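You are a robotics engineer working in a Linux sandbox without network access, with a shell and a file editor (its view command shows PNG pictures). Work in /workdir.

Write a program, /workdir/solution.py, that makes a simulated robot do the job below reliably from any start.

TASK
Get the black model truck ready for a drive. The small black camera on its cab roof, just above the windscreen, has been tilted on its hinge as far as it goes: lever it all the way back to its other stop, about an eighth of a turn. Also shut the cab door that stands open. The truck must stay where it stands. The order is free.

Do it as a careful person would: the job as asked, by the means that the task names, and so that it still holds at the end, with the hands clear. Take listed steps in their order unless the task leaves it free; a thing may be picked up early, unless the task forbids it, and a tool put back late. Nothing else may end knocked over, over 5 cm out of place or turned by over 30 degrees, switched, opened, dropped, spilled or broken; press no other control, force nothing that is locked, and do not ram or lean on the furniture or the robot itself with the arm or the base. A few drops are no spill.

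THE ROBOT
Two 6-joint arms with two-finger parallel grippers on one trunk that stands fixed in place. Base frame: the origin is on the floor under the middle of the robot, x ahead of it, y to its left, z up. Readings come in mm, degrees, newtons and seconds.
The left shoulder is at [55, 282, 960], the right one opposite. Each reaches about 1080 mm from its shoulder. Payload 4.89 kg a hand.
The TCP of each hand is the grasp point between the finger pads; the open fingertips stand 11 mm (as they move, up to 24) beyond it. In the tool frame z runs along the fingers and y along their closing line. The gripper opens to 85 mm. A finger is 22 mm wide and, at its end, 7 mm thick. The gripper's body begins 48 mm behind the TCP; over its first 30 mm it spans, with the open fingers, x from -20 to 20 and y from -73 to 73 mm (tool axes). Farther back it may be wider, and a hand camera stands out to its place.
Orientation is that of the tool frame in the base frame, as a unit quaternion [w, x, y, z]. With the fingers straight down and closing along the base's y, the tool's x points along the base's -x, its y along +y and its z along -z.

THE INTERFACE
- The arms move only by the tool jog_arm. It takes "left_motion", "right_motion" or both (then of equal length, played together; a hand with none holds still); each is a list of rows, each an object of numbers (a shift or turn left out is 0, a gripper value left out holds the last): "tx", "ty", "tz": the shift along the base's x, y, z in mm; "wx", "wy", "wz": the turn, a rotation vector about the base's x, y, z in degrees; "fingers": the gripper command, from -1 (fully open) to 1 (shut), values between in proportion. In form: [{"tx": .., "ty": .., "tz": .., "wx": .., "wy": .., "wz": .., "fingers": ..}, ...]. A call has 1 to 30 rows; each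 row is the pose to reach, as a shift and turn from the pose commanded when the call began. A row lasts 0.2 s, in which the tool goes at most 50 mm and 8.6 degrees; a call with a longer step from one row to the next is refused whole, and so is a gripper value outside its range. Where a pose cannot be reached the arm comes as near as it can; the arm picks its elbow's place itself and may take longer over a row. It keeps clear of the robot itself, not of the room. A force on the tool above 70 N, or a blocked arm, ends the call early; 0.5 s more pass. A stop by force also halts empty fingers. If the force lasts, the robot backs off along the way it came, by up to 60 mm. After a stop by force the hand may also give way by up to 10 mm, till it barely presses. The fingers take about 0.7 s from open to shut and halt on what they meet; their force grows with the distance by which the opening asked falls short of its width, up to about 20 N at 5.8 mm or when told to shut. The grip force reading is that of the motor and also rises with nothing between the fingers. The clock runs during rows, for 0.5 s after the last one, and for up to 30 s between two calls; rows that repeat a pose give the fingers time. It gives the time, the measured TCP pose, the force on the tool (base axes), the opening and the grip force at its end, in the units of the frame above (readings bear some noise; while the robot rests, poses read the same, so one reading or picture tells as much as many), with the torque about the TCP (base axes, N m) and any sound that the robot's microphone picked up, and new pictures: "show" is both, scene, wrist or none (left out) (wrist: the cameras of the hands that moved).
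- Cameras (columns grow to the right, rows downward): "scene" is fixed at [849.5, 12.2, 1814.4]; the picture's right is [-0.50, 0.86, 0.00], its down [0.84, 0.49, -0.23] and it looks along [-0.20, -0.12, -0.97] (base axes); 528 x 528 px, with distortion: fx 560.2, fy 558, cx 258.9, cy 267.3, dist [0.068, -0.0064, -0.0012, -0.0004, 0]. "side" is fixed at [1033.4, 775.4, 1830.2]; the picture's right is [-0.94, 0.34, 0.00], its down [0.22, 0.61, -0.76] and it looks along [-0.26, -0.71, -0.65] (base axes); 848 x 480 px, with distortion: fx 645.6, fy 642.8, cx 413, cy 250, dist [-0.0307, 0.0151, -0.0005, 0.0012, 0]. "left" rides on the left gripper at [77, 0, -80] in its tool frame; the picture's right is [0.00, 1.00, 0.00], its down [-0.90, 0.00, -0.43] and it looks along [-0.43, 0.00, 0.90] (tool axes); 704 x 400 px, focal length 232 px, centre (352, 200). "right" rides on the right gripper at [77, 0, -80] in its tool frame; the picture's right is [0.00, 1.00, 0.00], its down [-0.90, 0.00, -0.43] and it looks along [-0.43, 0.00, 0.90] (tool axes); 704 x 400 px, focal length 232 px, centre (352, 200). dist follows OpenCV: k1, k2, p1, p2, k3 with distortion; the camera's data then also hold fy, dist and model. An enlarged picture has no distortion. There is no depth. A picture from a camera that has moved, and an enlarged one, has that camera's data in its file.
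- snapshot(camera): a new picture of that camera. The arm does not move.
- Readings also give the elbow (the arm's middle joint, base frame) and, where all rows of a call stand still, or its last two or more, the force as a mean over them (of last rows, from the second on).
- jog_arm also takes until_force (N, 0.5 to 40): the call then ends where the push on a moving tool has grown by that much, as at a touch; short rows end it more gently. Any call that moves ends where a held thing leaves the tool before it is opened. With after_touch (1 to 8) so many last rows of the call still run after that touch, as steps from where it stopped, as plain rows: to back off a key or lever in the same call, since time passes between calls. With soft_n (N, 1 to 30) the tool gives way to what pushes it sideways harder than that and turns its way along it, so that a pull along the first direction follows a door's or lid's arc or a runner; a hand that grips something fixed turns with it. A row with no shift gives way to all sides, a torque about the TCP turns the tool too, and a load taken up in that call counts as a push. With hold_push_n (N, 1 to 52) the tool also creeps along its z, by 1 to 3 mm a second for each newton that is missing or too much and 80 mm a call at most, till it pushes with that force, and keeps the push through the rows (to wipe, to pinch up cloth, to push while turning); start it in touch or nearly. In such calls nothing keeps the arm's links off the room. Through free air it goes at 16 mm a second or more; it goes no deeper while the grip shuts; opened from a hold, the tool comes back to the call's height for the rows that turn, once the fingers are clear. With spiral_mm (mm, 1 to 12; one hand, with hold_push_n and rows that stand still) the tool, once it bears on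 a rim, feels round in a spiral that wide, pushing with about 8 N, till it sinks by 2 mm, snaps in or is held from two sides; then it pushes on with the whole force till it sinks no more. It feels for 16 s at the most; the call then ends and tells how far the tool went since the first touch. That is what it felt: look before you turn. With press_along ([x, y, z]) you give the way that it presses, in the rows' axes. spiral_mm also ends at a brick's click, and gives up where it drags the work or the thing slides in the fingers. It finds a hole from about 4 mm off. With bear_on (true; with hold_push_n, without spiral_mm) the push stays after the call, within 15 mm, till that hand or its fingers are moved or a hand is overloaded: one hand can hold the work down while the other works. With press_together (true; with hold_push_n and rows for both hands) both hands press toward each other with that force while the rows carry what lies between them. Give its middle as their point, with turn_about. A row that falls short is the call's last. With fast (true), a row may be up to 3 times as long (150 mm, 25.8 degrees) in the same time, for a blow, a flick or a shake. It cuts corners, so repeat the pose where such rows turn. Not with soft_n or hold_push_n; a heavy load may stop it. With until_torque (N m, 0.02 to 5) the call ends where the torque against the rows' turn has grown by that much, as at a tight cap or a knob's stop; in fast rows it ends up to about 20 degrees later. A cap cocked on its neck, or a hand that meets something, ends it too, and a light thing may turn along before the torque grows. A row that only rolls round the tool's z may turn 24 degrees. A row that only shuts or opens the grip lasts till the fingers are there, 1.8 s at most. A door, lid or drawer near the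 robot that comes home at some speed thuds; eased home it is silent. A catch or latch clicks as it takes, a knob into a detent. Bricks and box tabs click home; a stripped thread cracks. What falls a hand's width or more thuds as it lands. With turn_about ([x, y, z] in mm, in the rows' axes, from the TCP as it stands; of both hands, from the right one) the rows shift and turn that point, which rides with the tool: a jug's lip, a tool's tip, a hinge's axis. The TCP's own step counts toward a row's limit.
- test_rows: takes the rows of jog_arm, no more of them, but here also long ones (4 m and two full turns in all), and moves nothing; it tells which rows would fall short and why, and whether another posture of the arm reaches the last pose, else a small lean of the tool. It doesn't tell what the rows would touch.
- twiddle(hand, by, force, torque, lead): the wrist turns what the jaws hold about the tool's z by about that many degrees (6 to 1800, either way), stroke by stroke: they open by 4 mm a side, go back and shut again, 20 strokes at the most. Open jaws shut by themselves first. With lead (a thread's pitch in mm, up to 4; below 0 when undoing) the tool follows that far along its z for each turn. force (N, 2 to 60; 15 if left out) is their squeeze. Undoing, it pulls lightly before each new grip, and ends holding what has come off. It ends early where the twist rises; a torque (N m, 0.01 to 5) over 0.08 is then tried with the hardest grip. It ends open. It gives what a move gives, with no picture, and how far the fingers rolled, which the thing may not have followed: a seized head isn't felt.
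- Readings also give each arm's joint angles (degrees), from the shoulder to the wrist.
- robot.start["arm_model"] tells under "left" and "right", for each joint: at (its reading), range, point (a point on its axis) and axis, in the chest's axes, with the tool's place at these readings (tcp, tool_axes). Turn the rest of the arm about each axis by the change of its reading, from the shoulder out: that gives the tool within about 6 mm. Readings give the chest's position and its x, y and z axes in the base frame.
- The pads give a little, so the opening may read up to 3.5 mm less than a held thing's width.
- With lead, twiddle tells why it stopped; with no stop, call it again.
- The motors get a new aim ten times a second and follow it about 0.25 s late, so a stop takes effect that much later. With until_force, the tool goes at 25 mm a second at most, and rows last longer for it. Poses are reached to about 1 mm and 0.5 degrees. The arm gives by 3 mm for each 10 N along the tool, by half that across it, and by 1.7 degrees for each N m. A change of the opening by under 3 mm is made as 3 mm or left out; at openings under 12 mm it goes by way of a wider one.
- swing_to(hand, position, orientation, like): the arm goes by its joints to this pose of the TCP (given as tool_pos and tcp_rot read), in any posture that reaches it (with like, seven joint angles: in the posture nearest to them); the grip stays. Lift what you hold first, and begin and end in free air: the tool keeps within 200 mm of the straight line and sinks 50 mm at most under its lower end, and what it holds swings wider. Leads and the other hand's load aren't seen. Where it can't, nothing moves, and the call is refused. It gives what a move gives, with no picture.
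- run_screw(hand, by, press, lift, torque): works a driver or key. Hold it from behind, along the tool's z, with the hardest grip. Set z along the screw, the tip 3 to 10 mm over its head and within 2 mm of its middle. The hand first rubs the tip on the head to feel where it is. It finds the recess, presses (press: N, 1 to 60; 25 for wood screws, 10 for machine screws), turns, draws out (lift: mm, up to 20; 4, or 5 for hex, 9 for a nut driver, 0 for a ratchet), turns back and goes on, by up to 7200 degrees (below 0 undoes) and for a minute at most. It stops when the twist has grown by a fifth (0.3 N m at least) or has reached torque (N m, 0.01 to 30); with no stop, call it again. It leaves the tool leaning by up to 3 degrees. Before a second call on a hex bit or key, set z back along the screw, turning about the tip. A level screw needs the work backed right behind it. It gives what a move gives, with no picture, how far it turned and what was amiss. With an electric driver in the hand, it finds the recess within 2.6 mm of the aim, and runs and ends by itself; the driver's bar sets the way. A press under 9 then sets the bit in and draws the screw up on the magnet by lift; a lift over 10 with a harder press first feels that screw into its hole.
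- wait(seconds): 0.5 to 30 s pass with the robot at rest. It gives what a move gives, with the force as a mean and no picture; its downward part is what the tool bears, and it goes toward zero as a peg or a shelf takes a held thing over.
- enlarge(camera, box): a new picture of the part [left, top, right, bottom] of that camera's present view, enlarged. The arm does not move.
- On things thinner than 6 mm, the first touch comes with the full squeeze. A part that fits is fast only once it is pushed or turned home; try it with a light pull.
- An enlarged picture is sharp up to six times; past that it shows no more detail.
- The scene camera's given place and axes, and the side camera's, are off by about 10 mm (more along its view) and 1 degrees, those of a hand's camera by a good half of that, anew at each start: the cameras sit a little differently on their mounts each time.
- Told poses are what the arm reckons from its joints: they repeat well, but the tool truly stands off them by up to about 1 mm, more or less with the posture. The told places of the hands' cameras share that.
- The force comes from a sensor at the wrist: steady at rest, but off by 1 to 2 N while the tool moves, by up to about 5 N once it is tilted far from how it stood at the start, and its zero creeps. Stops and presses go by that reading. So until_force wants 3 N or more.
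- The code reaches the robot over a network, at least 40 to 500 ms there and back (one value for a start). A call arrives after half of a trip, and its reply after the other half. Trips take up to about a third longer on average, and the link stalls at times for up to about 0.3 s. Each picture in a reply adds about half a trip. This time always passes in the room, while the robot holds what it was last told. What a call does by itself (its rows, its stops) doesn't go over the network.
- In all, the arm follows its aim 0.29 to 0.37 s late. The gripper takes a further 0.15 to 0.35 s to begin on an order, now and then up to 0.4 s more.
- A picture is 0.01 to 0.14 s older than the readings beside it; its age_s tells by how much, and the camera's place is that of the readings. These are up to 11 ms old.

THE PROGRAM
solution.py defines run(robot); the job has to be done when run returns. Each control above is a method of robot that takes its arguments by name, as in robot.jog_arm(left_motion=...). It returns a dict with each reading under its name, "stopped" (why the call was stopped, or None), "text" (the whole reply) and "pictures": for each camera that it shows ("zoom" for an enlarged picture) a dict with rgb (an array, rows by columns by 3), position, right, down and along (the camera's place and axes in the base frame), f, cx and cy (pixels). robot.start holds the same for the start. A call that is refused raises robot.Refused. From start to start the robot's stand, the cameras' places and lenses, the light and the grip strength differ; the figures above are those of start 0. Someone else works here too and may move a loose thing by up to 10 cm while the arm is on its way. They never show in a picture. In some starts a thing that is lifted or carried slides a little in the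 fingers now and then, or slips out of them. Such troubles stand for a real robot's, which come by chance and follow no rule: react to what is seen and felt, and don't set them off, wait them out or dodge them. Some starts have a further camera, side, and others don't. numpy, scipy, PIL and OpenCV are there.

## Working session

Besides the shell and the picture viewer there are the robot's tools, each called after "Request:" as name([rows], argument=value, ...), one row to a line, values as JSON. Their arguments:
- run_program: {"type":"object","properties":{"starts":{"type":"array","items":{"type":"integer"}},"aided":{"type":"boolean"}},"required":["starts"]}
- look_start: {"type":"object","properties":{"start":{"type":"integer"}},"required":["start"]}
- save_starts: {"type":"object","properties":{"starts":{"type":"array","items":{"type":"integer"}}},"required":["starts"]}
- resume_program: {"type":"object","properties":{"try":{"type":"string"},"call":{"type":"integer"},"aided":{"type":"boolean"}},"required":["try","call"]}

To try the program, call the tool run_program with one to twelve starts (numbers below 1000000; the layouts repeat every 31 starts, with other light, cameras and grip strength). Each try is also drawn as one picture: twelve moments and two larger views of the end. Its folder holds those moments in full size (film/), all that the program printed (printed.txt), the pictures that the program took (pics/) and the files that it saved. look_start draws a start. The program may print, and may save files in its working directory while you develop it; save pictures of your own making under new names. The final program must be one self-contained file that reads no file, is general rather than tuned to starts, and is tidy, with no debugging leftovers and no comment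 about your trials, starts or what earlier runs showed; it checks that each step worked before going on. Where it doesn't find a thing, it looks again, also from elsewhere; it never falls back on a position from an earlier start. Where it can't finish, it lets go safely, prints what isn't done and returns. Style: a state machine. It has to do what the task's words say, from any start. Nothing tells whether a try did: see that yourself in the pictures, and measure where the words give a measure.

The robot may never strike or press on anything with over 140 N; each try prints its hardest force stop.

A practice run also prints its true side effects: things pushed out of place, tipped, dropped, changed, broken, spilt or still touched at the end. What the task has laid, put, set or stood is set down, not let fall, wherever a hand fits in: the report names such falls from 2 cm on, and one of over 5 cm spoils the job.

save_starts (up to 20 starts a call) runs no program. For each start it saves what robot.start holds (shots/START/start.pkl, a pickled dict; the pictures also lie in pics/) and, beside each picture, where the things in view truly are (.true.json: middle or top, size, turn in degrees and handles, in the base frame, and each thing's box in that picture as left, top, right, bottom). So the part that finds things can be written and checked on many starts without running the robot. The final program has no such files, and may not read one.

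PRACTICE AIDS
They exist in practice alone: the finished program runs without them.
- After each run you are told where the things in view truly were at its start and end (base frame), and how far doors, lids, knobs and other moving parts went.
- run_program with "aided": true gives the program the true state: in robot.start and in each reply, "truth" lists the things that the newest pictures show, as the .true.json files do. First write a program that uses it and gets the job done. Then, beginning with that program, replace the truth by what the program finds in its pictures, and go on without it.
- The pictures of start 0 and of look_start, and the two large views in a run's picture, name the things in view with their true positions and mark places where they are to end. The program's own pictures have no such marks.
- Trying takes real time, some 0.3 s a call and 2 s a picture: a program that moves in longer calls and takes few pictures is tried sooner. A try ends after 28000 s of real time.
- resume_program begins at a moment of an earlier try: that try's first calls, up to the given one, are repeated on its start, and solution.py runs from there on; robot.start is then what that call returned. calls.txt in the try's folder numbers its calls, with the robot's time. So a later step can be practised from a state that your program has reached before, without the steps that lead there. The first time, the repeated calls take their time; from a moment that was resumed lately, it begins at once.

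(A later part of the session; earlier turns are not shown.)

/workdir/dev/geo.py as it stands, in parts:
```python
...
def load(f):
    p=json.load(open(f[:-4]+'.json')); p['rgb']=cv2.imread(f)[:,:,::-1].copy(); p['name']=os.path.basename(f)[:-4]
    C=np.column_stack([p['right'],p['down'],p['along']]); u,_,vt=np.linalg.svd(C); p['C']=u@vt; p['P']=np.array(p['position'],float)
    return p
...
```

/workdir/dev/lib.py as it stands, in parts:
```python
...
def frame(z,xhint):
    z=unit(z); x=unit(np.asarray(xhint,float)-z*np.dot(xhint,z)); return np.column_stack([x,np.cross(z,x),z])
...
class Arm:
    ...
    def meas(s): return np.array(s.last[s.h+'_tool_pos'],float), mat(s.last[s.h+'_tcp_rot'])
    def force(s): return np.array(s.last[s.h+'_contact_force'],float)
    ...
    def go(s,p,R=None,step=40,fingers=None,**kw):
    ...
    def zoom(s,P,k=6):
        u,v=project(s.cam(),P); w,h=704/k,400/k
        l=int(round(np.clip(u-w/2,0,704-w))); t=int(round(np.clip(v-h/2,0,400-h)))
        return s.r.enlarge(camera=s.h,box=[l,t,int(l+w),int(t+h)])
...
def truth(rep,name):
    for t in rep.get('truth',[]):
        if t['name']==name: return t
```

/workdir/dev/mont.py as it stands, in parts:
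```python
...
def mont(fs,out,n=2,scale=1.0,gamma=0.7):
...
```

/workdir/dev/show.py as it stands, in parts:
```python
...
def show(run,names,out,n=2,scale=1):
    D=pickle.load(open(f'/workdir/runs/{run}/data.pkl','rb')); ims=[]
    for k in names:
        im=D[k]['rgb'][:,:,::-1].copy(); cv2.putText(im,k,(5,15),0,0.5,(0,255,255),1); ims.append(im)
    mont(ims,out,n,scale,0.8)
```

```bash
cd /workdir && ls && ls dev runs && cat dev/lib.py && cat dev/collect2.py | sed -n '/^def run/,$p'
```

```text
dev
dump.py
m1.png
m2.png
m_scene.png
m_side.png
pics
runs
shots
solution.py
start0
dev:
ba1.py
ba2.py
ba3.py
collect1.py
collect2.py
geo.py
grid.py
h0.npy
lib.py
mont.py
reach.py
rect.py
show.py

runs:
003_start0
004_start0
005_start0
006_start0
007_start0
007_start2
008_start2
009_start1
009_start11
009_start13
009_start19
009_start3
009_start5
009_start6
009_start9
import numpy as np, pickle, math, cv2
from scipy.spatial.transform import Rotation as Rot
def unit(v):
    v=np.asarray(v,float); return v/np.linalg.norm(v)
def frame(z,xhint):
    z=unit(z); x=unit(np.asarray(xhint,float)-z*np.dot(xhint,z)); return np.column_stack([x,np.cross(z,x),z])
def quat(R):
    q=Rot.from_matrix(R).as_quat(); return [float(q[3]),float(q[0]),float(q[1]),float(q[2])]
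def mat(q): return Rot.from_quat([q[1],q[2],q[3],q[0]]).as_matrix()
CAM_P=np.array([77,0,-80.]); CAM_R=np.column_stack([[0,1,0],unit([-0.903,0,-0.4296]),unit([-0.4296,0,0.903])])
def project(pic,P):
    d=np.asarray(P,float)-np.array(pic['position']); z=d@np.array(pic['along'])
    return np.stack([pic['cx']+pic['f']*(d@np.array(pic['right']))/z,pic['cy']+pic['f']*(d@np.array(pic['down']))/z],-1)
class Arm:
    def __init__(s,robot,hand):
        s.r=robot; s.h=hand; s.last=robot.start
        s.p=np.array(robot.start[hand+'_tool_pos'],float); s.R=mat(robot.start[hand+'_tcp_rot'])
    def meas(s): return np.array(s.last[s.h+'_tool_pos'],float), mat(s.last[s.h+'_tcp_rot'])
    def force(s): return np.array(s.last[s.h+'_contact_force'],float)
    def rows(s,p,R,step=40,turn=7.5,fingers=None):
        d=np.asarray(p,float)-s.p; w=np.degrees(Rot.from_matrix(R@s.R.T).as_rotvec())
        n=max(1,int(math.ceil(max(np.linalg.norm(d)/step,np.linalg.norm(w)/turn))))
        return d,w,n
    def row(s,d,w,fingers=None):
        r=dict(tx=float(d[0]),ty=float(d[1]),tz=float(d[2]),wx=float(w[0]),wy=float(w[1]),wz=float(w[2]))
        if fingers is not None: r['fingers']=fingers
        return r
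    def test(s,p,R):
        d,w,n=s.rows(p,R); n=min(n,30)
        return s.r.test_rows(**{s.h+'_motion':[s.row(d*k/n,w*k/n) for k in range(1,n+1)]})['text']
    def go(s,p,R=None,step=40,fingers=None,**kw):
        R=s.R if R is None else R
        while True:
            s.p,s.R=s.meas()
            d,w,n=s.rows(p,R,step); m=min(n,30)
            s.last=s.r.jog_arm(**{s.h+'_motion':[s.row(d*k/n,w*k/n,fingers) for k in range(1,m+1)]},**kw)
            if s.last['stopped']:
                print('STOP',s.last['stopped']); s.p,s.R=s.meas(); return s.last
            s.p=s.p+d*m/n; s.R=Rot.from_rotvec(np.radians(w*m/n)).as_matrix()@s.R
            if m==n: return s.last
    def swing(s,p,R,**kw):
        s.last=s.r.swing_to(hand=s.h,position=[float(v) for v in p],orientation=quat(R),**kw); s.p=np.array(p,float); s.R=R; return s.last
    def cam(s):
        p,R=s.meas(); C=R@CAM_R
        return dict(position=p+R@CAM_P,right=C[:,0],down=C[:,1],along=C[:,2],f=232.3,cx=352.,cy=200.)
    def zoom(s,P,k=6):
        u,v=project(s.cam(),P); w,h=704/k,400/k
        l=int(round(np.clip(u-w/2,0,704-w))); t=int(round(np.clip(v-h/2,0,400-h)))
        return s.r.enlarge(camera=s.h,box=[l,t,int(l+w),int(t+h)])
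    def say(s,tag=''):
        p,R=s.meas(); print(tag,'p',p,'err',np.round(p-s.p,1),'rot',round(np.degrees(Rot.from_matrix(R@s.R.T).magnitude()),1),'F',s.force(),'J',s.last[s.h+'_joint angles'],'w',s.last[s.h+'_grip_width'])
def truth(rep,name):
    for t in rep.get('truth',[]):
        if t['name']==name: return t
def run(robot):
    piv=np.array(truth(robot.start,'truck camera')['pivot'])+[0,-0.3,-0.3]
    hinge=np.array(truth(robot.start,'cab door')['pivot'])
    hand='right' if piv[1]<0 and (piv[0]>980 or robot.start['left_tool_pos'][2]>1170) else 'left'
    sg=1 if hand=='right' else -1
    a=Arm(robot,hand); D={'hand':hand,'piv':piv,'hinge':hinge}
    def keep(n,r):
        p=dict(r['pictures']['zoom']); p['tool']=a.meas(); p['truth']=r.get('truth'); p['width']=a.last[hand+'_grip_width']; D[n]=p; return r
    for cam in ('scene','side'):
        if cam not in robot.start['pictures']: continue
        sc=robot.start['pictures'][cam]; u,v=project(sc,piv)+np.array([9,-7]); H,W=sc['rgb'].shape[:2]
        h=sc['f']*90/np.linalg.norm(piv-sc['position']); w=h*W/H
        l,t=int(np.clip(u-w,0,W-2*w)),int(np.clip(v-h,0,H-2*h))
        keep(cam,robot.enlarge(camera=cam,box=[l,t,int(l+2*w),int(t+2*h)]))
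    def view(n,pt,az,el,dist,pit,k):
        R=frame(dirn(sg*10,pit),[0,0,-1]); p=pt-dirn(az,el)*dist-R@CAM_P
        a.go(p,R); return keep(n,a.zoom(pt,k))
    view('far',piv,sg*10,42,290,40,3)
    keep('open',robot.enlarge(camera=hand,box=[192,170,512,352]))
    a.go(a.p,fingers=1); a.go(a.p); keep('shut',robot.enlarge(camera=hand,box=[192,170,512,352]))
    dp=hinge+[-15,-35,10]
    view('a',piv,-30 if sg<0 else -15,38,175,32,4); view('b',piv,15 if sg<0 else 30,42,175,32,4); view('c',piv,0,20,160,26,4)
    view('door0',dp,0,45,250,45,3)
    R0=frame(dirn(0,30),[0,0,-1]); e=np.array([-11,0,24.])
    def pose(th,off=0):
        R=Rz(-0.35*max(th,0))@R0; c=hinge+Rz(-th)@np.array([-1-off,-57,0])
        return c-R@e,R
    p,R=pose(50,25)
    a.go(p+[-20,15,100],R); a.go(p,R); keep('doorpre',a.zoom(hinge+[-49,-42,17],2.5)); f0=a.force()
    a.go(*pose(50,6),step=10)
    rows=[]; a.p,a.R=a.meas()
    for th in np.arange(48,7,-4):
        p,R=pose(th); d,w,n=a.rows(p,R); rows.append(a.row(d,w))
    r=a.last=robot.jog_arm(**{hand+'_motion':rows},until_force=4); a.p,a.R=p,R
    for th in np.arange(6.5,-6,-1.5):
        r=a.go(*pose(th),step=3)
        if r.get('heard') or np.linalg.norm(a.force()-f0)>5: break
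    print('door',th,r.get('heard'),np.round(a.force()-f0,1))
    a.go(*pose(0,30),step=10); a.go(a.p+[-20,0,140])
    view('door1',dp,0,45,250,45,3)
    view('side0',piv,0,2,160,20,4)
    R0=frame(dirn(sg*10,27),[0,0,-1]); e=np.array([11,0,24.]); beta=10
    def pose(th,off=0,slip=0):
        R=Rx(th-beta)@R0; c=piv+Rx(th)@np.array([1.5,11.7,6.6])+Rx(th-beta)@np.array([0,slip,off])
        return c-R@e,R
    p,R=pose(48,12,-1)
    a.go(p+[-20,0,25],R); a.go(p,R); keep('hover',a.zoom(piv,4)); f0=a.force()
    for th in (48,36,24,12,0):
        r=a.go(*pose(th,0,1-th/24),step=2); z=a.zoom(piv,4); keep('push%d'%th,z); t=truth(z,'truck camera'); print(th,np.round(a.force()-f0,1),t and t['now'],np.round(a.meas()[0]-a.p,1))
    for k in range(8):
        r=a.go(a.p+np.array([0,0.15,-0.7]))
        if (a.force()-f0)[2]>3: break
    print('dn',k,np.round(a.force()-f0,1))
    a.go(a.p+[0,0,15],step=6)
    view('side1',piv,0,2,160,20,4)
    pickle.dump(D,open('data.pkl','wb'))
```

```bash
cd /workdir && cat dev/geo.py dev/show.py dev/mont.py; cat runs/009_start3/printed.txt; cat runs/009_start9/printed.txt
```

```text
import numpy as np, cv2, json, glob, os, itertools
from scipy.spatial.transform import Rotation as Rot
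from scipy.optimize import least_squares
def load(f):
    p=json.load(open(f[:-4]+'.json')); p['rgb']=cv2.imread(f)[:,:,::-1].copy(); p['name']=os.path.basename(f)[:-4]
    C=np.column_stack([p['right'],p['down'],p['along']]); u,_,vt=np.linalg.svd(C); p['C']=u@vt; p['P']=np.array(p['position'],float)
    return p
def corr(p,h):
    return p['P']+p['C']@h[:3], p['C']@Rot.from_rotvec(np.radians(h[3:6])).as_matrix()
def rays(p,uv,h):
    o,C=corr(p,h); uv=np.asarray(uv,float).reshape(-1,2)
    d=np.column_stack([(uv[:,0]-p['cx'])/p['f'],(uv[:,1]-p['cy'])/p['f'],np.ones(len(uv))])@C.T
    return o,d/np.linalg.norm(d,axis=1,keepdims=True)
def proj(p,X,h):
    o,C=corr(p,h); c=(np.asarray(X,float)-o)@C
    return np.stack([p['cx']+p['f']*c[...,0]/c[...,2],p['cy']+p['f']*c[...,1]/c[...,2]],-1)
def tri(obs,h):
    A=np.zeros((3,3)); b=np.zeros(3)
    for p,uv in obs:
        o,d=rays(p,uv,h); M=np.eye(3)-np.outer(d[0],d[0]); A+=M; b+=M@o
    return np.linalg.solve(A,b)
import pickle,sys,cv2
from mont import mont
def show(run,names,out,n=2,scale=1):
    D=pickle.load(open(f'/workdir/runs/{run}/data.pkl','rb')); ims=[]
    for k in names:
        im=D[k]['rgb'][:,:,::-1].copy(); cv2.putText(im,k,(5,15),0,0.5,(0,255,255),1); ims.append(im)
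    mont(ims,out,n,scale,0.8)
import cv2,glob,numpy as np,sys,os
def mont(fs,out,n=2,scale=1.0,gamma=0.7):
    ims=[]
    for f in fs:
        im=cv2.imread(f) if isinstance(f,str) else f
        im=(255*(im/255.)**gamma).astype(np.uint8)
        im=cv2.resize(im,None,fx=scale,fy=scale,interpolation=cv2.INTER_AREA if scale<1 else cv2.INTER_CUBIC)
        if isinstance(f,str): cv2.putText(im,os.path.basename(f)[:-4],(5,15),0,0.5,(0,255,255),1)
        ims.append(im)
    H=max(i.shape[0] for i in ims); W=max(i.shape[1] for i in ims)
    ims=[cv2.copyMakeBorder(i,0,H-i.shape[0],0,W-i.shape[1],0) for i in ims]
    while len(ims)%n: ims.append(np.zeros_like(ims[0]))
    cv2.imwrite(out,np.vstack([np.hstack(ims[i:i+n]) for i in range(0,len(ims),n)]))
if __name__=='__main__':
    mont(sys.argv[4:],sys.argv[1],int(sys.argv[2]),float(sys.argv[3]))
door 2.0 click [-0.3  0.2  0.4]
48 [0.4 0.5 0.3] 48.0 [-0.1  0.1  0.4]
36 [0.8 0.1 0.5] 42.7 [ 0.6 -0.   0.2]
24 [ 0.9  0.2 -0.1] 29.7 [-0.3 -0.3  0.2]
12 [ 0.7 -0.4  0.4] 16.4 [-0.3 -0.3 -0.1]
0 [0.7 0.4 0.4] 1.4 [-0.1  0.3 -0.8]
dn 7 [0.5 0.7 0.4]
door 2.0 click [ 0.   0.4 -0.5]
48 [-0.2  0.   0.1] 48.0 [ 0.2 -0.2  0.5]
36 [-0.1 -0.1  0. ] 40.9 [0.1 0.5 0.3]
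24 [-0.1 -0.4  0.2] 27.5 [-0.1 -0.6 -0.1]
12 [-0.6 -1.   0. ] 15.3 [ 0.  -0.2  0.4]
0 [ 0.  -0.6 -0.1] 1.7 [ 0.   1.1 -0.3]
dn 2 [ 0.6 -0.7  3.4]
```

```bash
cd /workdir/dev && python -c "
from show import show
show('009_start3',['hover','push36','push24','push12','push0','side1'],'/workdir/m1.png',2,1)
show('009_start9',['hover','push36','push24','push12','push0','side1'],'/workdir/m2.png',2,1)
"; for s in 1 5 6 11 13 19; do echo $s; cat ../runs/009_start$s/printed.txt; done; cat ../runs/009_start3/calls.txt | tail -40
```

```text
1
door 2.0 click [ 0.4 -0.5  0. ]
48 [ 0.  -0.2  0.2] 47.9 [ 0.  -0.5 -0.6]
36 [-0.1 -0.5 -0.3] 39.9 [0.5 0.4 1.2]
24 [ 0.1 -0.1 -0.4] 19.0 [ 0.1 -0.5 -0.4]
12 [ 0.2  0.7 -0.2] 9.8 [ 0.   0.6 -0.2]
0 [ 0.4 -0.2  2.1] -0.0 [-0.8 -0.4  0.5]
dn 0 [-0.5  1.   4.1]
5
door 2.0 click [-0.4 -0.1  0.3]
48 [-0.1 -0.1  0.1] 48.0 [0.8 0.  0. ]
36 [ 0.2 -0.1  0.1] 39.1 [-0.1 -0.   0.3]
24 [0.6 0.1 0.5] 26.8 [-0.4  0.6  0.1]
12 [ 0.6 -0.3  0.2] 15.2 [ 0.  -0.4  0. ]
0 [0.6 0.1 0.3] 2.2 [ 0.2 -0.4 -0.3]
dn 2 [0.7 0.7 4.4]
6
door 2.0 click [1.1 0.3 0.9]
48 [ 0.  -0.1 -0.1] 48.0 [-0.4  0.2  0.2]
36 [-0.3  0.2 -0.7] 40.6 [-0.1 -0.3 -0.2]
24 [-0.7 -0.3 -1.5] 25.3 [ 0.2  0.1 -0.6]
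12 [-0.9 -0.2 -2.1] 18.9 [-0.4 -0.4  0.7]
0 [-1.  -0.4 -2.5] 5.6 [0.1 0.2 0.1]
dn 4 [-0.5 -0.4  5.1]
11
door 3.5 click [-0.7  0.2  0.2]
48 [ 0.5 -0.3  0.7] 48.0 [-0.1  0.   0.1]
36 [-0.3 -0.5  0.4] 43.2 [0.6 0.2 0.3]
24 [-0.2 -0.7  0.1] 30.8 [-0.8 -0.2  0.1]
12 [ 0.3 -0.5  0.6] 16.5 [ 0.   0.4 -0.4]
0 [-0.2 -1.   0.5] 5.8 [-0.1 -0.1  0.1]
dn 3 [-1.  -0.7  3.7]
13
door 2.0 click [ 0.1  0.1 -0.5]
48 [ 0.5 -0.3 -0.2] 48.0 [ 0.4 -0.  -0.3]
36 [ 0.4 -0.7  0.1] 37.8 [-0.3  0.4 -0.1]
24 [ 0.5 -0.3 -0.7] 30.0 [ 0.3 -0.1  0.5]
12 [ 0.3 -0.5 -1.1] 14.4 [-0.4 -0.6  0.1]
0 [ 0.5 -0.5 -0.6] 0.4 [ 0.3  0.2 -0.5]
dn 2 [2.1 0.4 3.5]
19
door 2.0 click [-0.5 -1.7 -0.6]
48 [ 0.6  0.1 -0.3] 48.0 [-0.1  0.1  0.7]
36 [-0.4 -0.6 -0.3] 37.6 [ 0.5  0.1 -0.6]
24 [-0.1  0.3  0.1] 29.2 [-0.2 -0.2  0.2]
12 [0.1 0.7 1. ] 19.1 [ 0.1 -0.1  0.5]
0 [-0.3  1.1  1.4] 3.5 [ 0.   0.3 -0.1]
dn 2 [0.5 0.9 4.8]
16 11.9 s enlarge
17 13.3 s jog_arm
18 14.6 s jog_arm
19 14.7 s enlarge
20 15.9 s jog_arm
21 19.0 s jog_arm
22 20.0 s jog_arm
23 20.9 s jog_arm
24 21.9 s jog_arm
25 22.9 s jog_arm
26 24.2 s jog_arm
27 25.8 s jog_arm
28 27.1 s jog_arm
29 27.2 s enlarge
30 28.8 s jog_arm
31 28.9 s enlarge
32 31.0 s jog_arm
33 31.9 s jog_arm
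34 32.0 s enlarge
35 34.2 s jog_arm
36 34.3 s enlarge
37 36.0 s jog_arm
38 36.0 s enlarge
39 37.7 s jog_arm
40 37.8 s enlarge
41 39.4 s jog_arm
42 39.5 s enlarge
43 41.1 s jog_arm
44 41.2 s enlarge
45 42.2 s jog_arm
46 43.1 s jog_arm
47 44.1 s jog_arm
48 45.0 s jog_arm
49 46.0 s jog_arm
50 47.0 s jog_arm
51 47.9 s jog_arm
52 48.9 s jog_arm
53 50.3 s jog_arm
54 51.4 s jog_arm
55 51.5 s enlarge
```

View /workdir/m1.png

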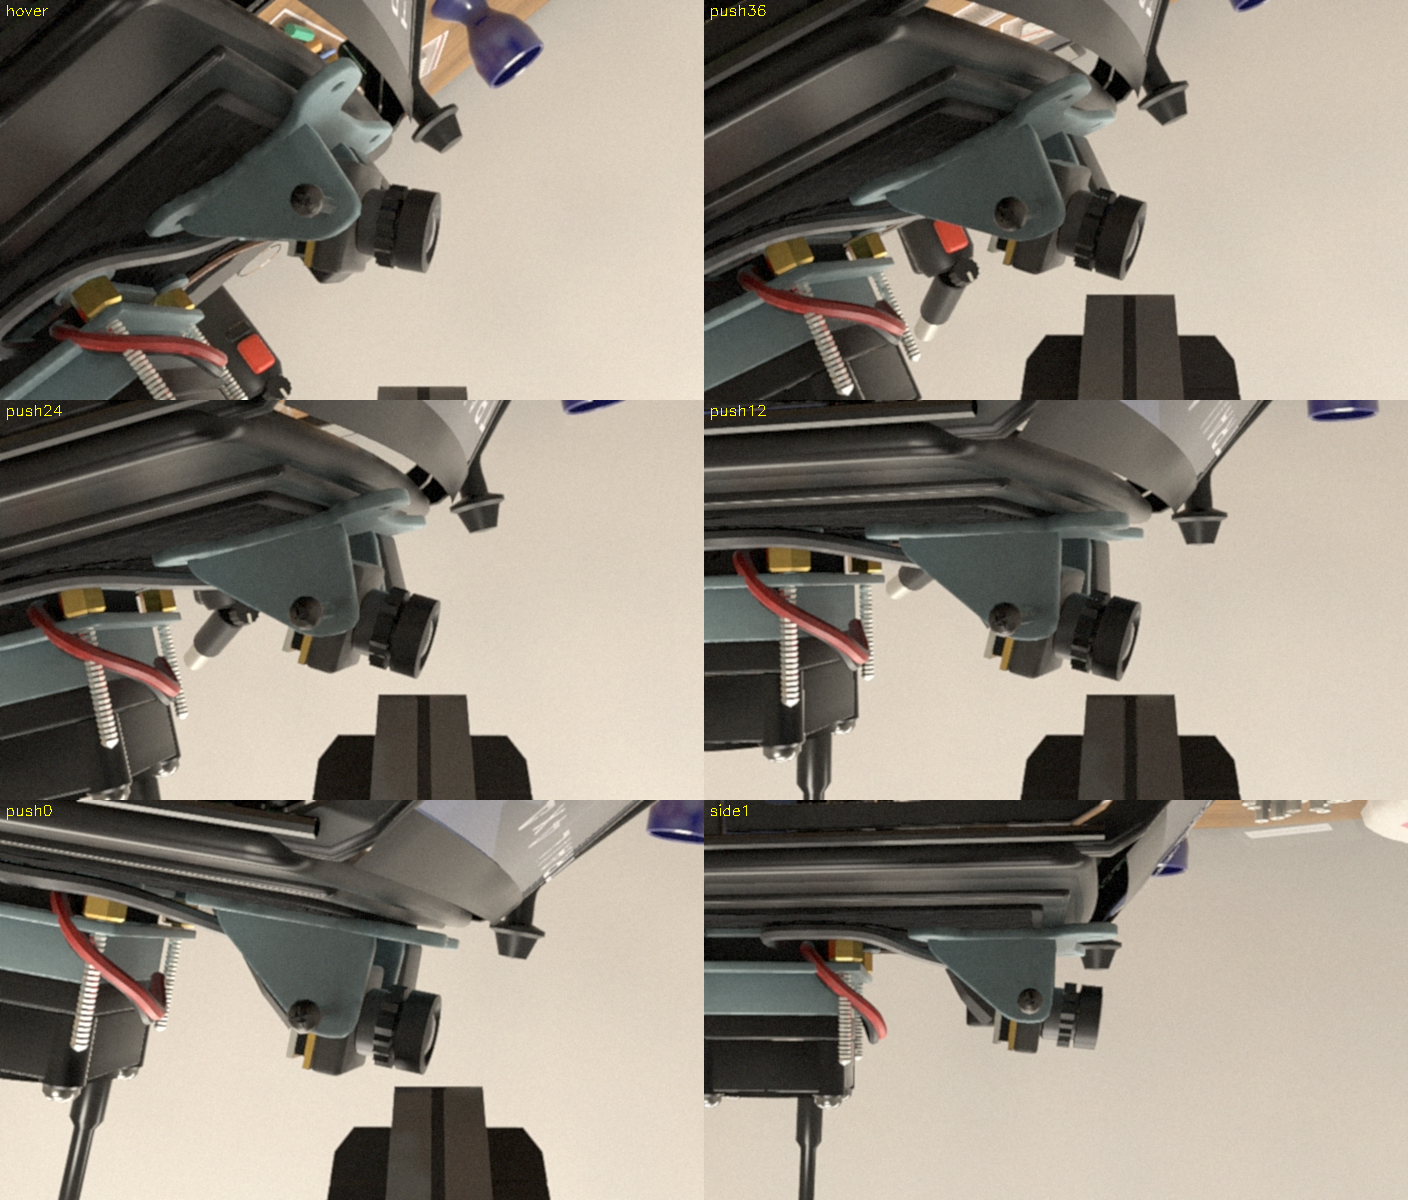

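```bash
cd /workdir && cat dev/lib.py > solution.py && cat >> solution.py <<'EOF'
def run(robot):
    hand='left' if robot.start['left_tool_pos'][0]>850 else 'right'
    a=Arm(robot,hand); piv=np.array(truth(robot.start,'truck camera')['pivot']); print(hand,piv,a.meas()[0])
    f0=a.force()
    for k in range(8):
        r=a.go(a.p+np.array([0,0.15,-0.7])); z=a.zoom(piv,4); t=truth(z,'truck camera')
        print(k,np.round(a.force()-f0,1),t['now'],t['pivot'],a.meas()[0])
    for k in range(5):
        r=a.go(a.p+np.array([0,0,2])); z=a.zoom(piv,4); t=truth(z,'truck camera')
        print(k,np.round(a.force()-f0,1),t['now'],t['pivot'],a.meas()[0])
EOF
cat shots/3/*scene*.true.json 2>/dev/null | head -c 2500; ls shots/3 shots/3/pics
```

```text
shots/3:
pics
start.pkl

shots/3/pics:
000_left.json
000_left.png
000_left.true.json
000_right.json
000_right.png
000_right.true.json
000_scene.json
000_scene.png
000_scene.true.json
000_side.json
000_side.png
000_side.true.json
```

Request:
resume_program(try="009_start3", call=44, aided=true)

```text
start 3: the program ran to its end; ended at 56 s after 26 calls; force stops 0; side effects: none; picture: runs/010_start3/film.png
truly, at the start (base frame, mm): truck camera middle [951.0, -8.0, 938.0], turned to 48.0 degrees (shut 0.0, open 48.0); cab door middle [859.0, 4.0, 862.0], turned to 50.0 degrees (shut 0.0, open 65.0); radio aerial middle [872.0, -177.0, 859.0], turned to 0.6 degrees (shut -45.0, open 3.0); motor lead middle [897.0, -115.0, 863.0], turned to -0.0 degrees (shut 0.0, open 60.0); battery socket middle [921.0, -143.0, 869.0], turned to 0.0 degrees (shut -25.0, open 0.0); video lead middle [949.0, -89.0, 935.0], turned to 0.0 degrees (shut -50.0, open 50.0); video loom middle [937.0, -101.0, 898.0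], turned to -0.0 degrees (shut -25.0, open 25.0); cooling fan middle [950.0, -53.0, 946.0], turned to 0.0 degrees (shut 0.0, open 360.0); rear wheel middle [881.0, -132.0, 796.0], turned to 0.0 degrees (shut 0.0, open 360.0); video aerial middle [967.0, -52.0, 961.0], turned to 0.0 degrees (shut -50.0, open 50.0)
truly, at the end (base frame, mm): truck camera middle [951.0, -11.0, 936.0], turned to -0.0 degrees (shut 0.0, open 48.0); cab door middle [891.0, -12.0, 862.0], turned to 0.0 degrees (shut 0.0, open 65.0); cooling fan middle [950.0, -58.0, 946.0], turned to -0.0 degrees (shut 0.0, open 360.0); video aerial middle [967.0, -56.0, 961.0], turned to 0.0 degrees (shut -50.0, open 50.0); video lead middle [949.0, -94.0, 935.0], turned to 0.1 degrees (shut -50.0, open 50.0); model truck middle [942.0, -66.0, 867.0], turned -90.0 degrees; cab door middle [1011.0, -12.0, 862.0], turned to 0.0 degrees (shut 0.0, open 65.0); video loom middle [937.0, -105.0, 898.0], turned to -0.0 degrees (shut -25.0, open 25.0); jumper wires middle [1003.0, -121.0, 895.0], turned to -0.1 degrees (shut -50.0, open 50.0); motor lead middle [897.0, -119.0, 863.0], turned to -0.0 degrees (shut 0.0, open 60.0); battery socket middle [921.0, -148.0, 869.0], turned to 0.0 degrees (shut -25.0, open 0.0); front wheel middle [881.0, 68.0, 796.0], turned to -7.7 degrees (shut 0.0, open 360.0); front wheel middle [1020.0, 68.0, 796.0], turned to -7.7 degrees (shut 0.0, open 360.0); receiver wires middle [1011.0, -157.0, 878.0], turned to -0.1 degrees (shut -30.0, open 30.0); looped wires middle [1029.0, -179.0, 894.0], turned to -0.3 degrees (shut -50.0, open 50.0); radio aerial middle [873.0, -181.0, 858.0], turned to 1.1 degrees (shut -45.0, open 3.0)
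truly, parts that move: truck camera turns from 0 (shut) to 48 (open) degrees: 48 at the start, -0 to 48 on the way, -0 at the end; cab door turns from 0 (shut) to 65 (open) degrees: 50 at the start, 50 to 50 on the way, 50 at the end; radio aerial turns from -45 (shut) to 3 (open) degrees: 0.6 at the start, 0.6 to 1.1 on the way, 1.1 at the end; motor lead turns from 0 (shut) to 60 (open) degrees: -0 at the start, -0 to -0 on the way, -0 at the end; battery socket turns from -25 (shut) to 0 (open) degrees: 0 at the start, 0 to 0 on the way, 0 at the end; video lead turns from -50 (shut) to 50 (open) degrees: 0 at the start, 0 to 0.1 on the way, 0.1 at the end; video loom turns from -25 (shut) to 25 (open) degrees: -0 at the start, -0 to -0 on the way, -0 at the end; cooling fan turns from 0 (shut) to 360 (open) degrees: 0 at the start, 0 to 0 on the way, -0 at the end
left [951.  -9. 935.] [936.3  10.2 960.2]
0 [-0.2  0.2  0.1] 1.4 [951.0, -9.0, 935.0] [936.3  10.1 960.5]
1 [0.3 0.1 2.9] -0.0 [951.0, -9.0, 935.0] [936.5  10.9 959.8]
2 [0.5 0.  5.6] -0.0 [951.0, -9.0, 935.0] [936.4  11.  959.7]
3 [ 0.3  0.  -0.3] -0.0 [951.0, -14.0, 935.0] [936.2  10.2 954.6]
4 [ 0.1 -0.3  0. ] -0.0 [951.0, -14.0, 935.0] [936.6  11.1 956.3]
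5 [-0.2  0.   0.4] -0.0 [951.0, -14.0, 935.0] [936.6  11.4 956.2]
6 [ 0.1  0.2 -0.2] -0.0 [951.0, -14.0, 935.0] [935.5  11.8 955.3]
7 [ 0.  -0.3 -0.1] -0.0 [951.0, -14.0, 935.0] [936.1  10.6 954.6]
0 [ 0.1  0.1 -0.3] -0.0 [951.0, -14.0, 935.0] [936.2  11.4 956.3]
1 [ 0.   0.1 -0.4] -0.0 [951.0, -14.0, 935.0] [936.3  11.2 958.6]
2 [ 0.2 -0.6 -0.1] -0.0 [951.0, -14.0, 935.0] [936.5  11.5 960.4]
3 [ 0.   0.  -0.2] -0.0 [951.0, -14.0, 935.0] [936.4  11.7 963.2]
4 [ 0.3 -0.1  0.1] -0.0 [951.0, -14.0, 935.0] [936.6  11.9 963.9]
```

```bash
cd /workdir && cat >> dev/lib.py <<'EOF'
def Rx(a): return Rot.from_euler('x',a,degrees=True).as_matrix()
def Rz(a): return Rot.from_euler('z',a,degrees=True).as_matrix()
def dirn(az,el):
    az,el=np.radians(az),np.radians(el); return np.array([np.cos(az)*np.cos(el),np.sin(az)*np.cos(el),-np.sin(el)])
EOF
grep -n "def Rx\|def dirn\|def Rz" -A1 dev/collect2.py; cat dev/lib.py > solution.py && cat >> solution.py <<'EOF'
def run(robot):
    hand='left' if robot.start['left_tool_pos'][0]>850 else 'right'; sg=-1 if hand=='left' else 1
    a=Arm(robot,hand); piv=np.array(truth(robot.start,'truck camera')['pivot'])+[0.2,-0.2,-0.3]
    R=frame(dirn(sg*10,27),[0,0,-1]); e=np.array([11,0,24.])
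    a.go(a.p+[0,0,5])
    for x,y in ((1,11),(1,9),(1,6),(1,3),(1,0),(1,-4),(-2,11),(-4,11),(3,11),(5,11),(1,13),(1,15),(1,17),(1,18)):
        a.go(piv+[x,y,11]-R@e,R,step=10); f0=a.force()
        r=a.last=robot.jog_arm(**{hand+'_motion':[dict(tz=-0.4*k) for k in range(1,22)]},until_force=3)
        p,Rm=a.meas(); c=p+Rm@e-piv
        z=a.zoom(piv,4); t=truth(z,'truck camera')
        print(x,y,'c',np.round(c,1),np.round(a.force()-f0,1),t['now'],t['pivot'],(r['stopped'] or '')[:60])
        a.last=robot.jog_arm(**{hand+'_motion':[dict(tz=5)]})
        piv[1]=t['pivot'][1]-0.2
EOF
```

```text
55:def Rx(a): return Rot.from_euler('x',a,degrees=True).as_matrix()
56:def Rz(a): return Rot.from_euler('z',a,degrees=True).as_matrix()
57:def dirn(az,el):
58-    az,el=np.radians([az,el]); return np.array([np.cos(el)*np.cos(az),np.cos(el)*np.sin(az),-np.sin(el)])
```

Request:
resume_program(try="009_start3", call=44, aided=true)

```text
start 3: the program ran to its end; ended at 133 s after 57 calls; force stops 0; side effects: none; picture: runs/011_start3/film.png
truly, at the start (base frame, mm): truck camera middle [951.0, -8.0, 938.0], turned to 48.0 degrees (shut 0.0, open 48.0); cab door middle [859.0, 4.0, 862.0], turned to 50.0 degrees (shut 0.0, open 65.0); radio aerial middle [872.0, -177.0, 859.0], turned to 0.6 degrees (shut -45.0, open 3.0); motor lead middle [897.0, -115.0, 863.0], turned to -0.0 degrees (shut 0.0, open 60.0); battery socket middle [921.0, -143.0, 869.0], turned to 0.0 degrees (shut -25.0, open 0.0); video lead middle [949.0, -89.0, 935.0], turned to 0.0 degrees (shut -50.0, open 50.0); video loom middle [937.0, -101.0, 898.0], turned to -0.0 degrees (shut -25.0, open 25.0); cooling fan middle [950.0, -53.0, 946.0], turned to 0.0 degrees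 (shut 0.0, open 360.0); rear wheel middle [881.0, -132.0, 796.0], turned to 0.0 degrees (shut 0.0, open 360.0); video aerial middle [967.0, -52.0, 961.0], turned to 0.0 degrees (shut -50.0, open 50.0)
truly, at the end (base frame, mm): truck camera middle [951.0, -8.0, 936.0], turned to -0.0 degrees (shut 0.0, open 48.0); cab door middle [891.0, -10.0, 862.0], turned to 0.0 degrees (shut 0.0, open 65.0); cooling fan middle [950.0, -55.0, 946.0], turned to 0.0 degrees (shut 0.0, open 360.0); video aerial middle [967.0, -54.0, 961.0], turned to 0.0 degrees (shut -50.0, open 50.0); video lead middle [948.0, -91.0, 935.0], turned to 0.4 degrees (shut -50.0, open 50.0); model truck middle [942.0, -63.0, 867.0], turned -90.0 degrees; cab door middle [1011.0, -10.0, 862.0], turned to 0.0 degrees (shut 0.0, open 65.0); video loom middle [937.0, -103.0, 898.0], turned to -0.0 degrees (shut -25.0, open 25.0); jumper wires middle [1003.0, -118.0, 894.0], turned to -0.4 degrees (shut -50.0, open 50.0); motor lead middle [896.0, -116.0, 863.0], turned to -0.0 degrees (shut 0.0, open 60.0); battery socket middle [921.0, -145.0, 869.0], turned to 0.0 degrees (shut -25.0, open 0.0); front wheel middle [881.0, 70.0, 796.0], turned to -3.1 degrees (shut 0.0, open 360.0); front wheel middle [1020.0, 70.0, 796.0], turned to -3.1 degrees (shut 0.0, open 360.0); receiver wires middle [1011.0, -155.0, 878.0], turned to -0.4 degrees (shut -30.0, open 30.0); looped wires middle [1030.0, -176.0, 894.0], turned to -0.8 degrees (shut -50.0, open 50.0); radio aerial middle [873.0, -179.0, 856.0], turned to 2.0 degrees (shut -45.0, open 3.0)
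truly, parts that move: truck camera turns from 0 (shut) to 48 (open) degrees: 48 at the start, -0 to 48 on the way, -0 at the end; cab door turns from 0 (shut) to 65 (open) degrees: 50 at the start, 50 to 50 on the way, 50 at the end; radio aerial turns from -45 (shut) to 3 (open) degrees: 0.6 at the start, 0.6 to 2 on the way, 2 at the end; motor lead turns from 0 (shut) to 60 (open) degrees: -0 at the start, -0 to -0 on the way, -0 at the end; battery socket turns from -25 (shut) to 0 (open) degrees: 0 at the start, 0 to 0 on the way, 0 at the end; video lead turns from -50 (shut) to 50 (open) degrees: 0 at the start, 0 to 0.4 on the way, 0.4 at the end; video loom turns from -25 (shut) to 25 (open) degrees: -0 at the start, -0 to -0 on the way, -0 at the end; cooling fan turns from 0 (shut) to 360 (open) degrees: 0 at the start, 0 to 0 on the way, 0 at the end
1 11 c [ 1.2 10.8  5.7] [0.5 0.  1.5] -0.0 [951.0, -10.0, 935.0] stopped in row 19 (left hand): the force on the tool changed
1 9 c [1.4 9.4 5.3] [ 0.5 -0.9  1. ] -0.0 [951.0, -10.0, 935.0] stopped in row 20 (left hand): the force on the tool changed
1 6 c [0.4 5.4 7.3] [ 0.7 -0.1  1.3] -0.0 [951.0, -10.0, 935.0] stopped in row 16 (left hand): the force on the tool changed
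1 3 c [1.3 3.3 7.3] [0.5 0.3 1.3] -0.0 [951.0, -10.0, 935.0] stopped in row 14 (left hand): the force on the tool changed
1 0 c [ 1.1 -0.2  7.4] [ 0.3 -0.9  1.3] -0.0 [951.0, -10.0, 935.0] stopped in row 15 (left hand): the force on the tool changed
1 -4 c [ 1.1 -3.5  7.2] [-0.2  0.9  1.4] 0.0 [951.0, -10.0, 935.0] stopped in row 15 (left hand): the force on the tool changed
-2 11 c [-2.3 10.6  5.1] [0.  0.5 0.9] -0.0 [951.0, -10.0, 935.0] stopped in row 21 (left hand): the force on the tool changed
-4 11 c [-3.6 11.3  3.9] [-0.4  0.9  0.6] 1.3 [951.0, -10.0, 935.0] stopped in row 21 (left hand): the force on the tool changed
3 11 c [ 2.6 10.5  5.2] [0.1 0.6 1.2] -0.0 [951.0, -10.0, 935.0] stopped in row 20 (left hand): the force on the tool changed
5 11 c [ 5.5 11.8  3.8] [0.5 0.6 3. ] -0.0 [951.0, -10.0, 935.0] 
1 13 c [ 1.5 12.8  5.4] [ 0.8 -0.2  1.5] -0.0 [951.0, -10.0, 935.0] stopped in row 21 (left hand): the force on the tool changed
1 15 c [ 0.8 14.8  5.2] [0.6 0.5 1.6] -0.0 [951.0, -10.0, 935.0] stopped in row 19 (left hand): the force on the tool changed
1 17 c [ 1.1 16.5  4.7] [0.5 0.1 0.4] -0.0 [951.0, -11.0, 935.0] stopped in row 21 (left hand): the force on the tool changed
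1 18 c [ 1.2 17.8  2.9] [-0.4 -0.4 -0.2] -0.0 [951.0, -11.0, 935.0]
```

```bash
cd /workdir/dev && python -c "
import pickle,cv2
from mont import mont
ims=[]
for s in (1,3,5,6,9,11,13,19):
    D=pickle.load(open(f'/workdir/runs/009_start{s}/data.pkl','rb'))
    for k in ('open','shut','far'):
        im=D[k]['rgb'][:,:,::-1].copy(); cv2.putText(im,f'{s} {k} {D[\"hand\"]} w={D[k][\"width\"]}',(5,25),0,0.8,(0,255,255),2); ims.append(im)
    print(s,D['open']['f'],D['open']['cx'],D['open']['cy'],D['open']['rgb'].shape,D['open'].keys())
mont(ims,'/workdir/m1.png',3,0.6,0.8)
"
```

```text
1 510.6 352.0 65.9 (400, 704, 3) dict_keys(['position', 'right', 'down', 'along', 'f', 'cx', 'cy', 'age_s', 'rgb', 'tool', 'truth', 'width'])
3 510.6 352.0 65.9 (400, 704, 3) dict_keys(['position', 'right', 'down', 'along', 'f', 'cx', 'cy', 'age_s', 'rgb', 'tool', 'truth', 'width'])
5 510.6 352.0 65.9 (400, 704, 3) dict_keys(['position', 'right', 'down', 'along', 'f', 'cx', 'cy', 'age_s', 'rgb', 'tool', 'truth', 'width'])
6 510.6 352.0 65.9 (400, 704, 3) dict_keys(['position', 'right', 'down', 'along', 'f', 'cx', 'cy', 'age_s', 'rgb', 'tool', 'truth', 'width'])
9 510.6 352.0 65.9 (400, 704, 3) dict_keys(['position', 'right', 'down', 'along', 'f', 'cx', 'cy', 'age_s', 'rgb', 'tool', 'truth', 'width'])
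11 510.6 352.0 65.9 (400, 704, 3) dict_keys(['position', 'right', 'down', 'along', 'f', 'cx', 'cy', 'age_s', 'rgb', 'tool', 'truth', 'width'])
13 510.6 352.0 65.9 (400, 704, 3) dict_keys(['position', 'right', 'down', 'along', 'f', 'cx', 'cy', 'age_s', 'rgb', 'tool', 'truth', 'width'])
19 510.6 352.0 65.9 (400, 704, 3) dict_keys(['position', 'right', 'down', 'along', 'f', 'cx', 'cy', 'age_s', 'rgb', 'tool', 'truth', 'width'])
```

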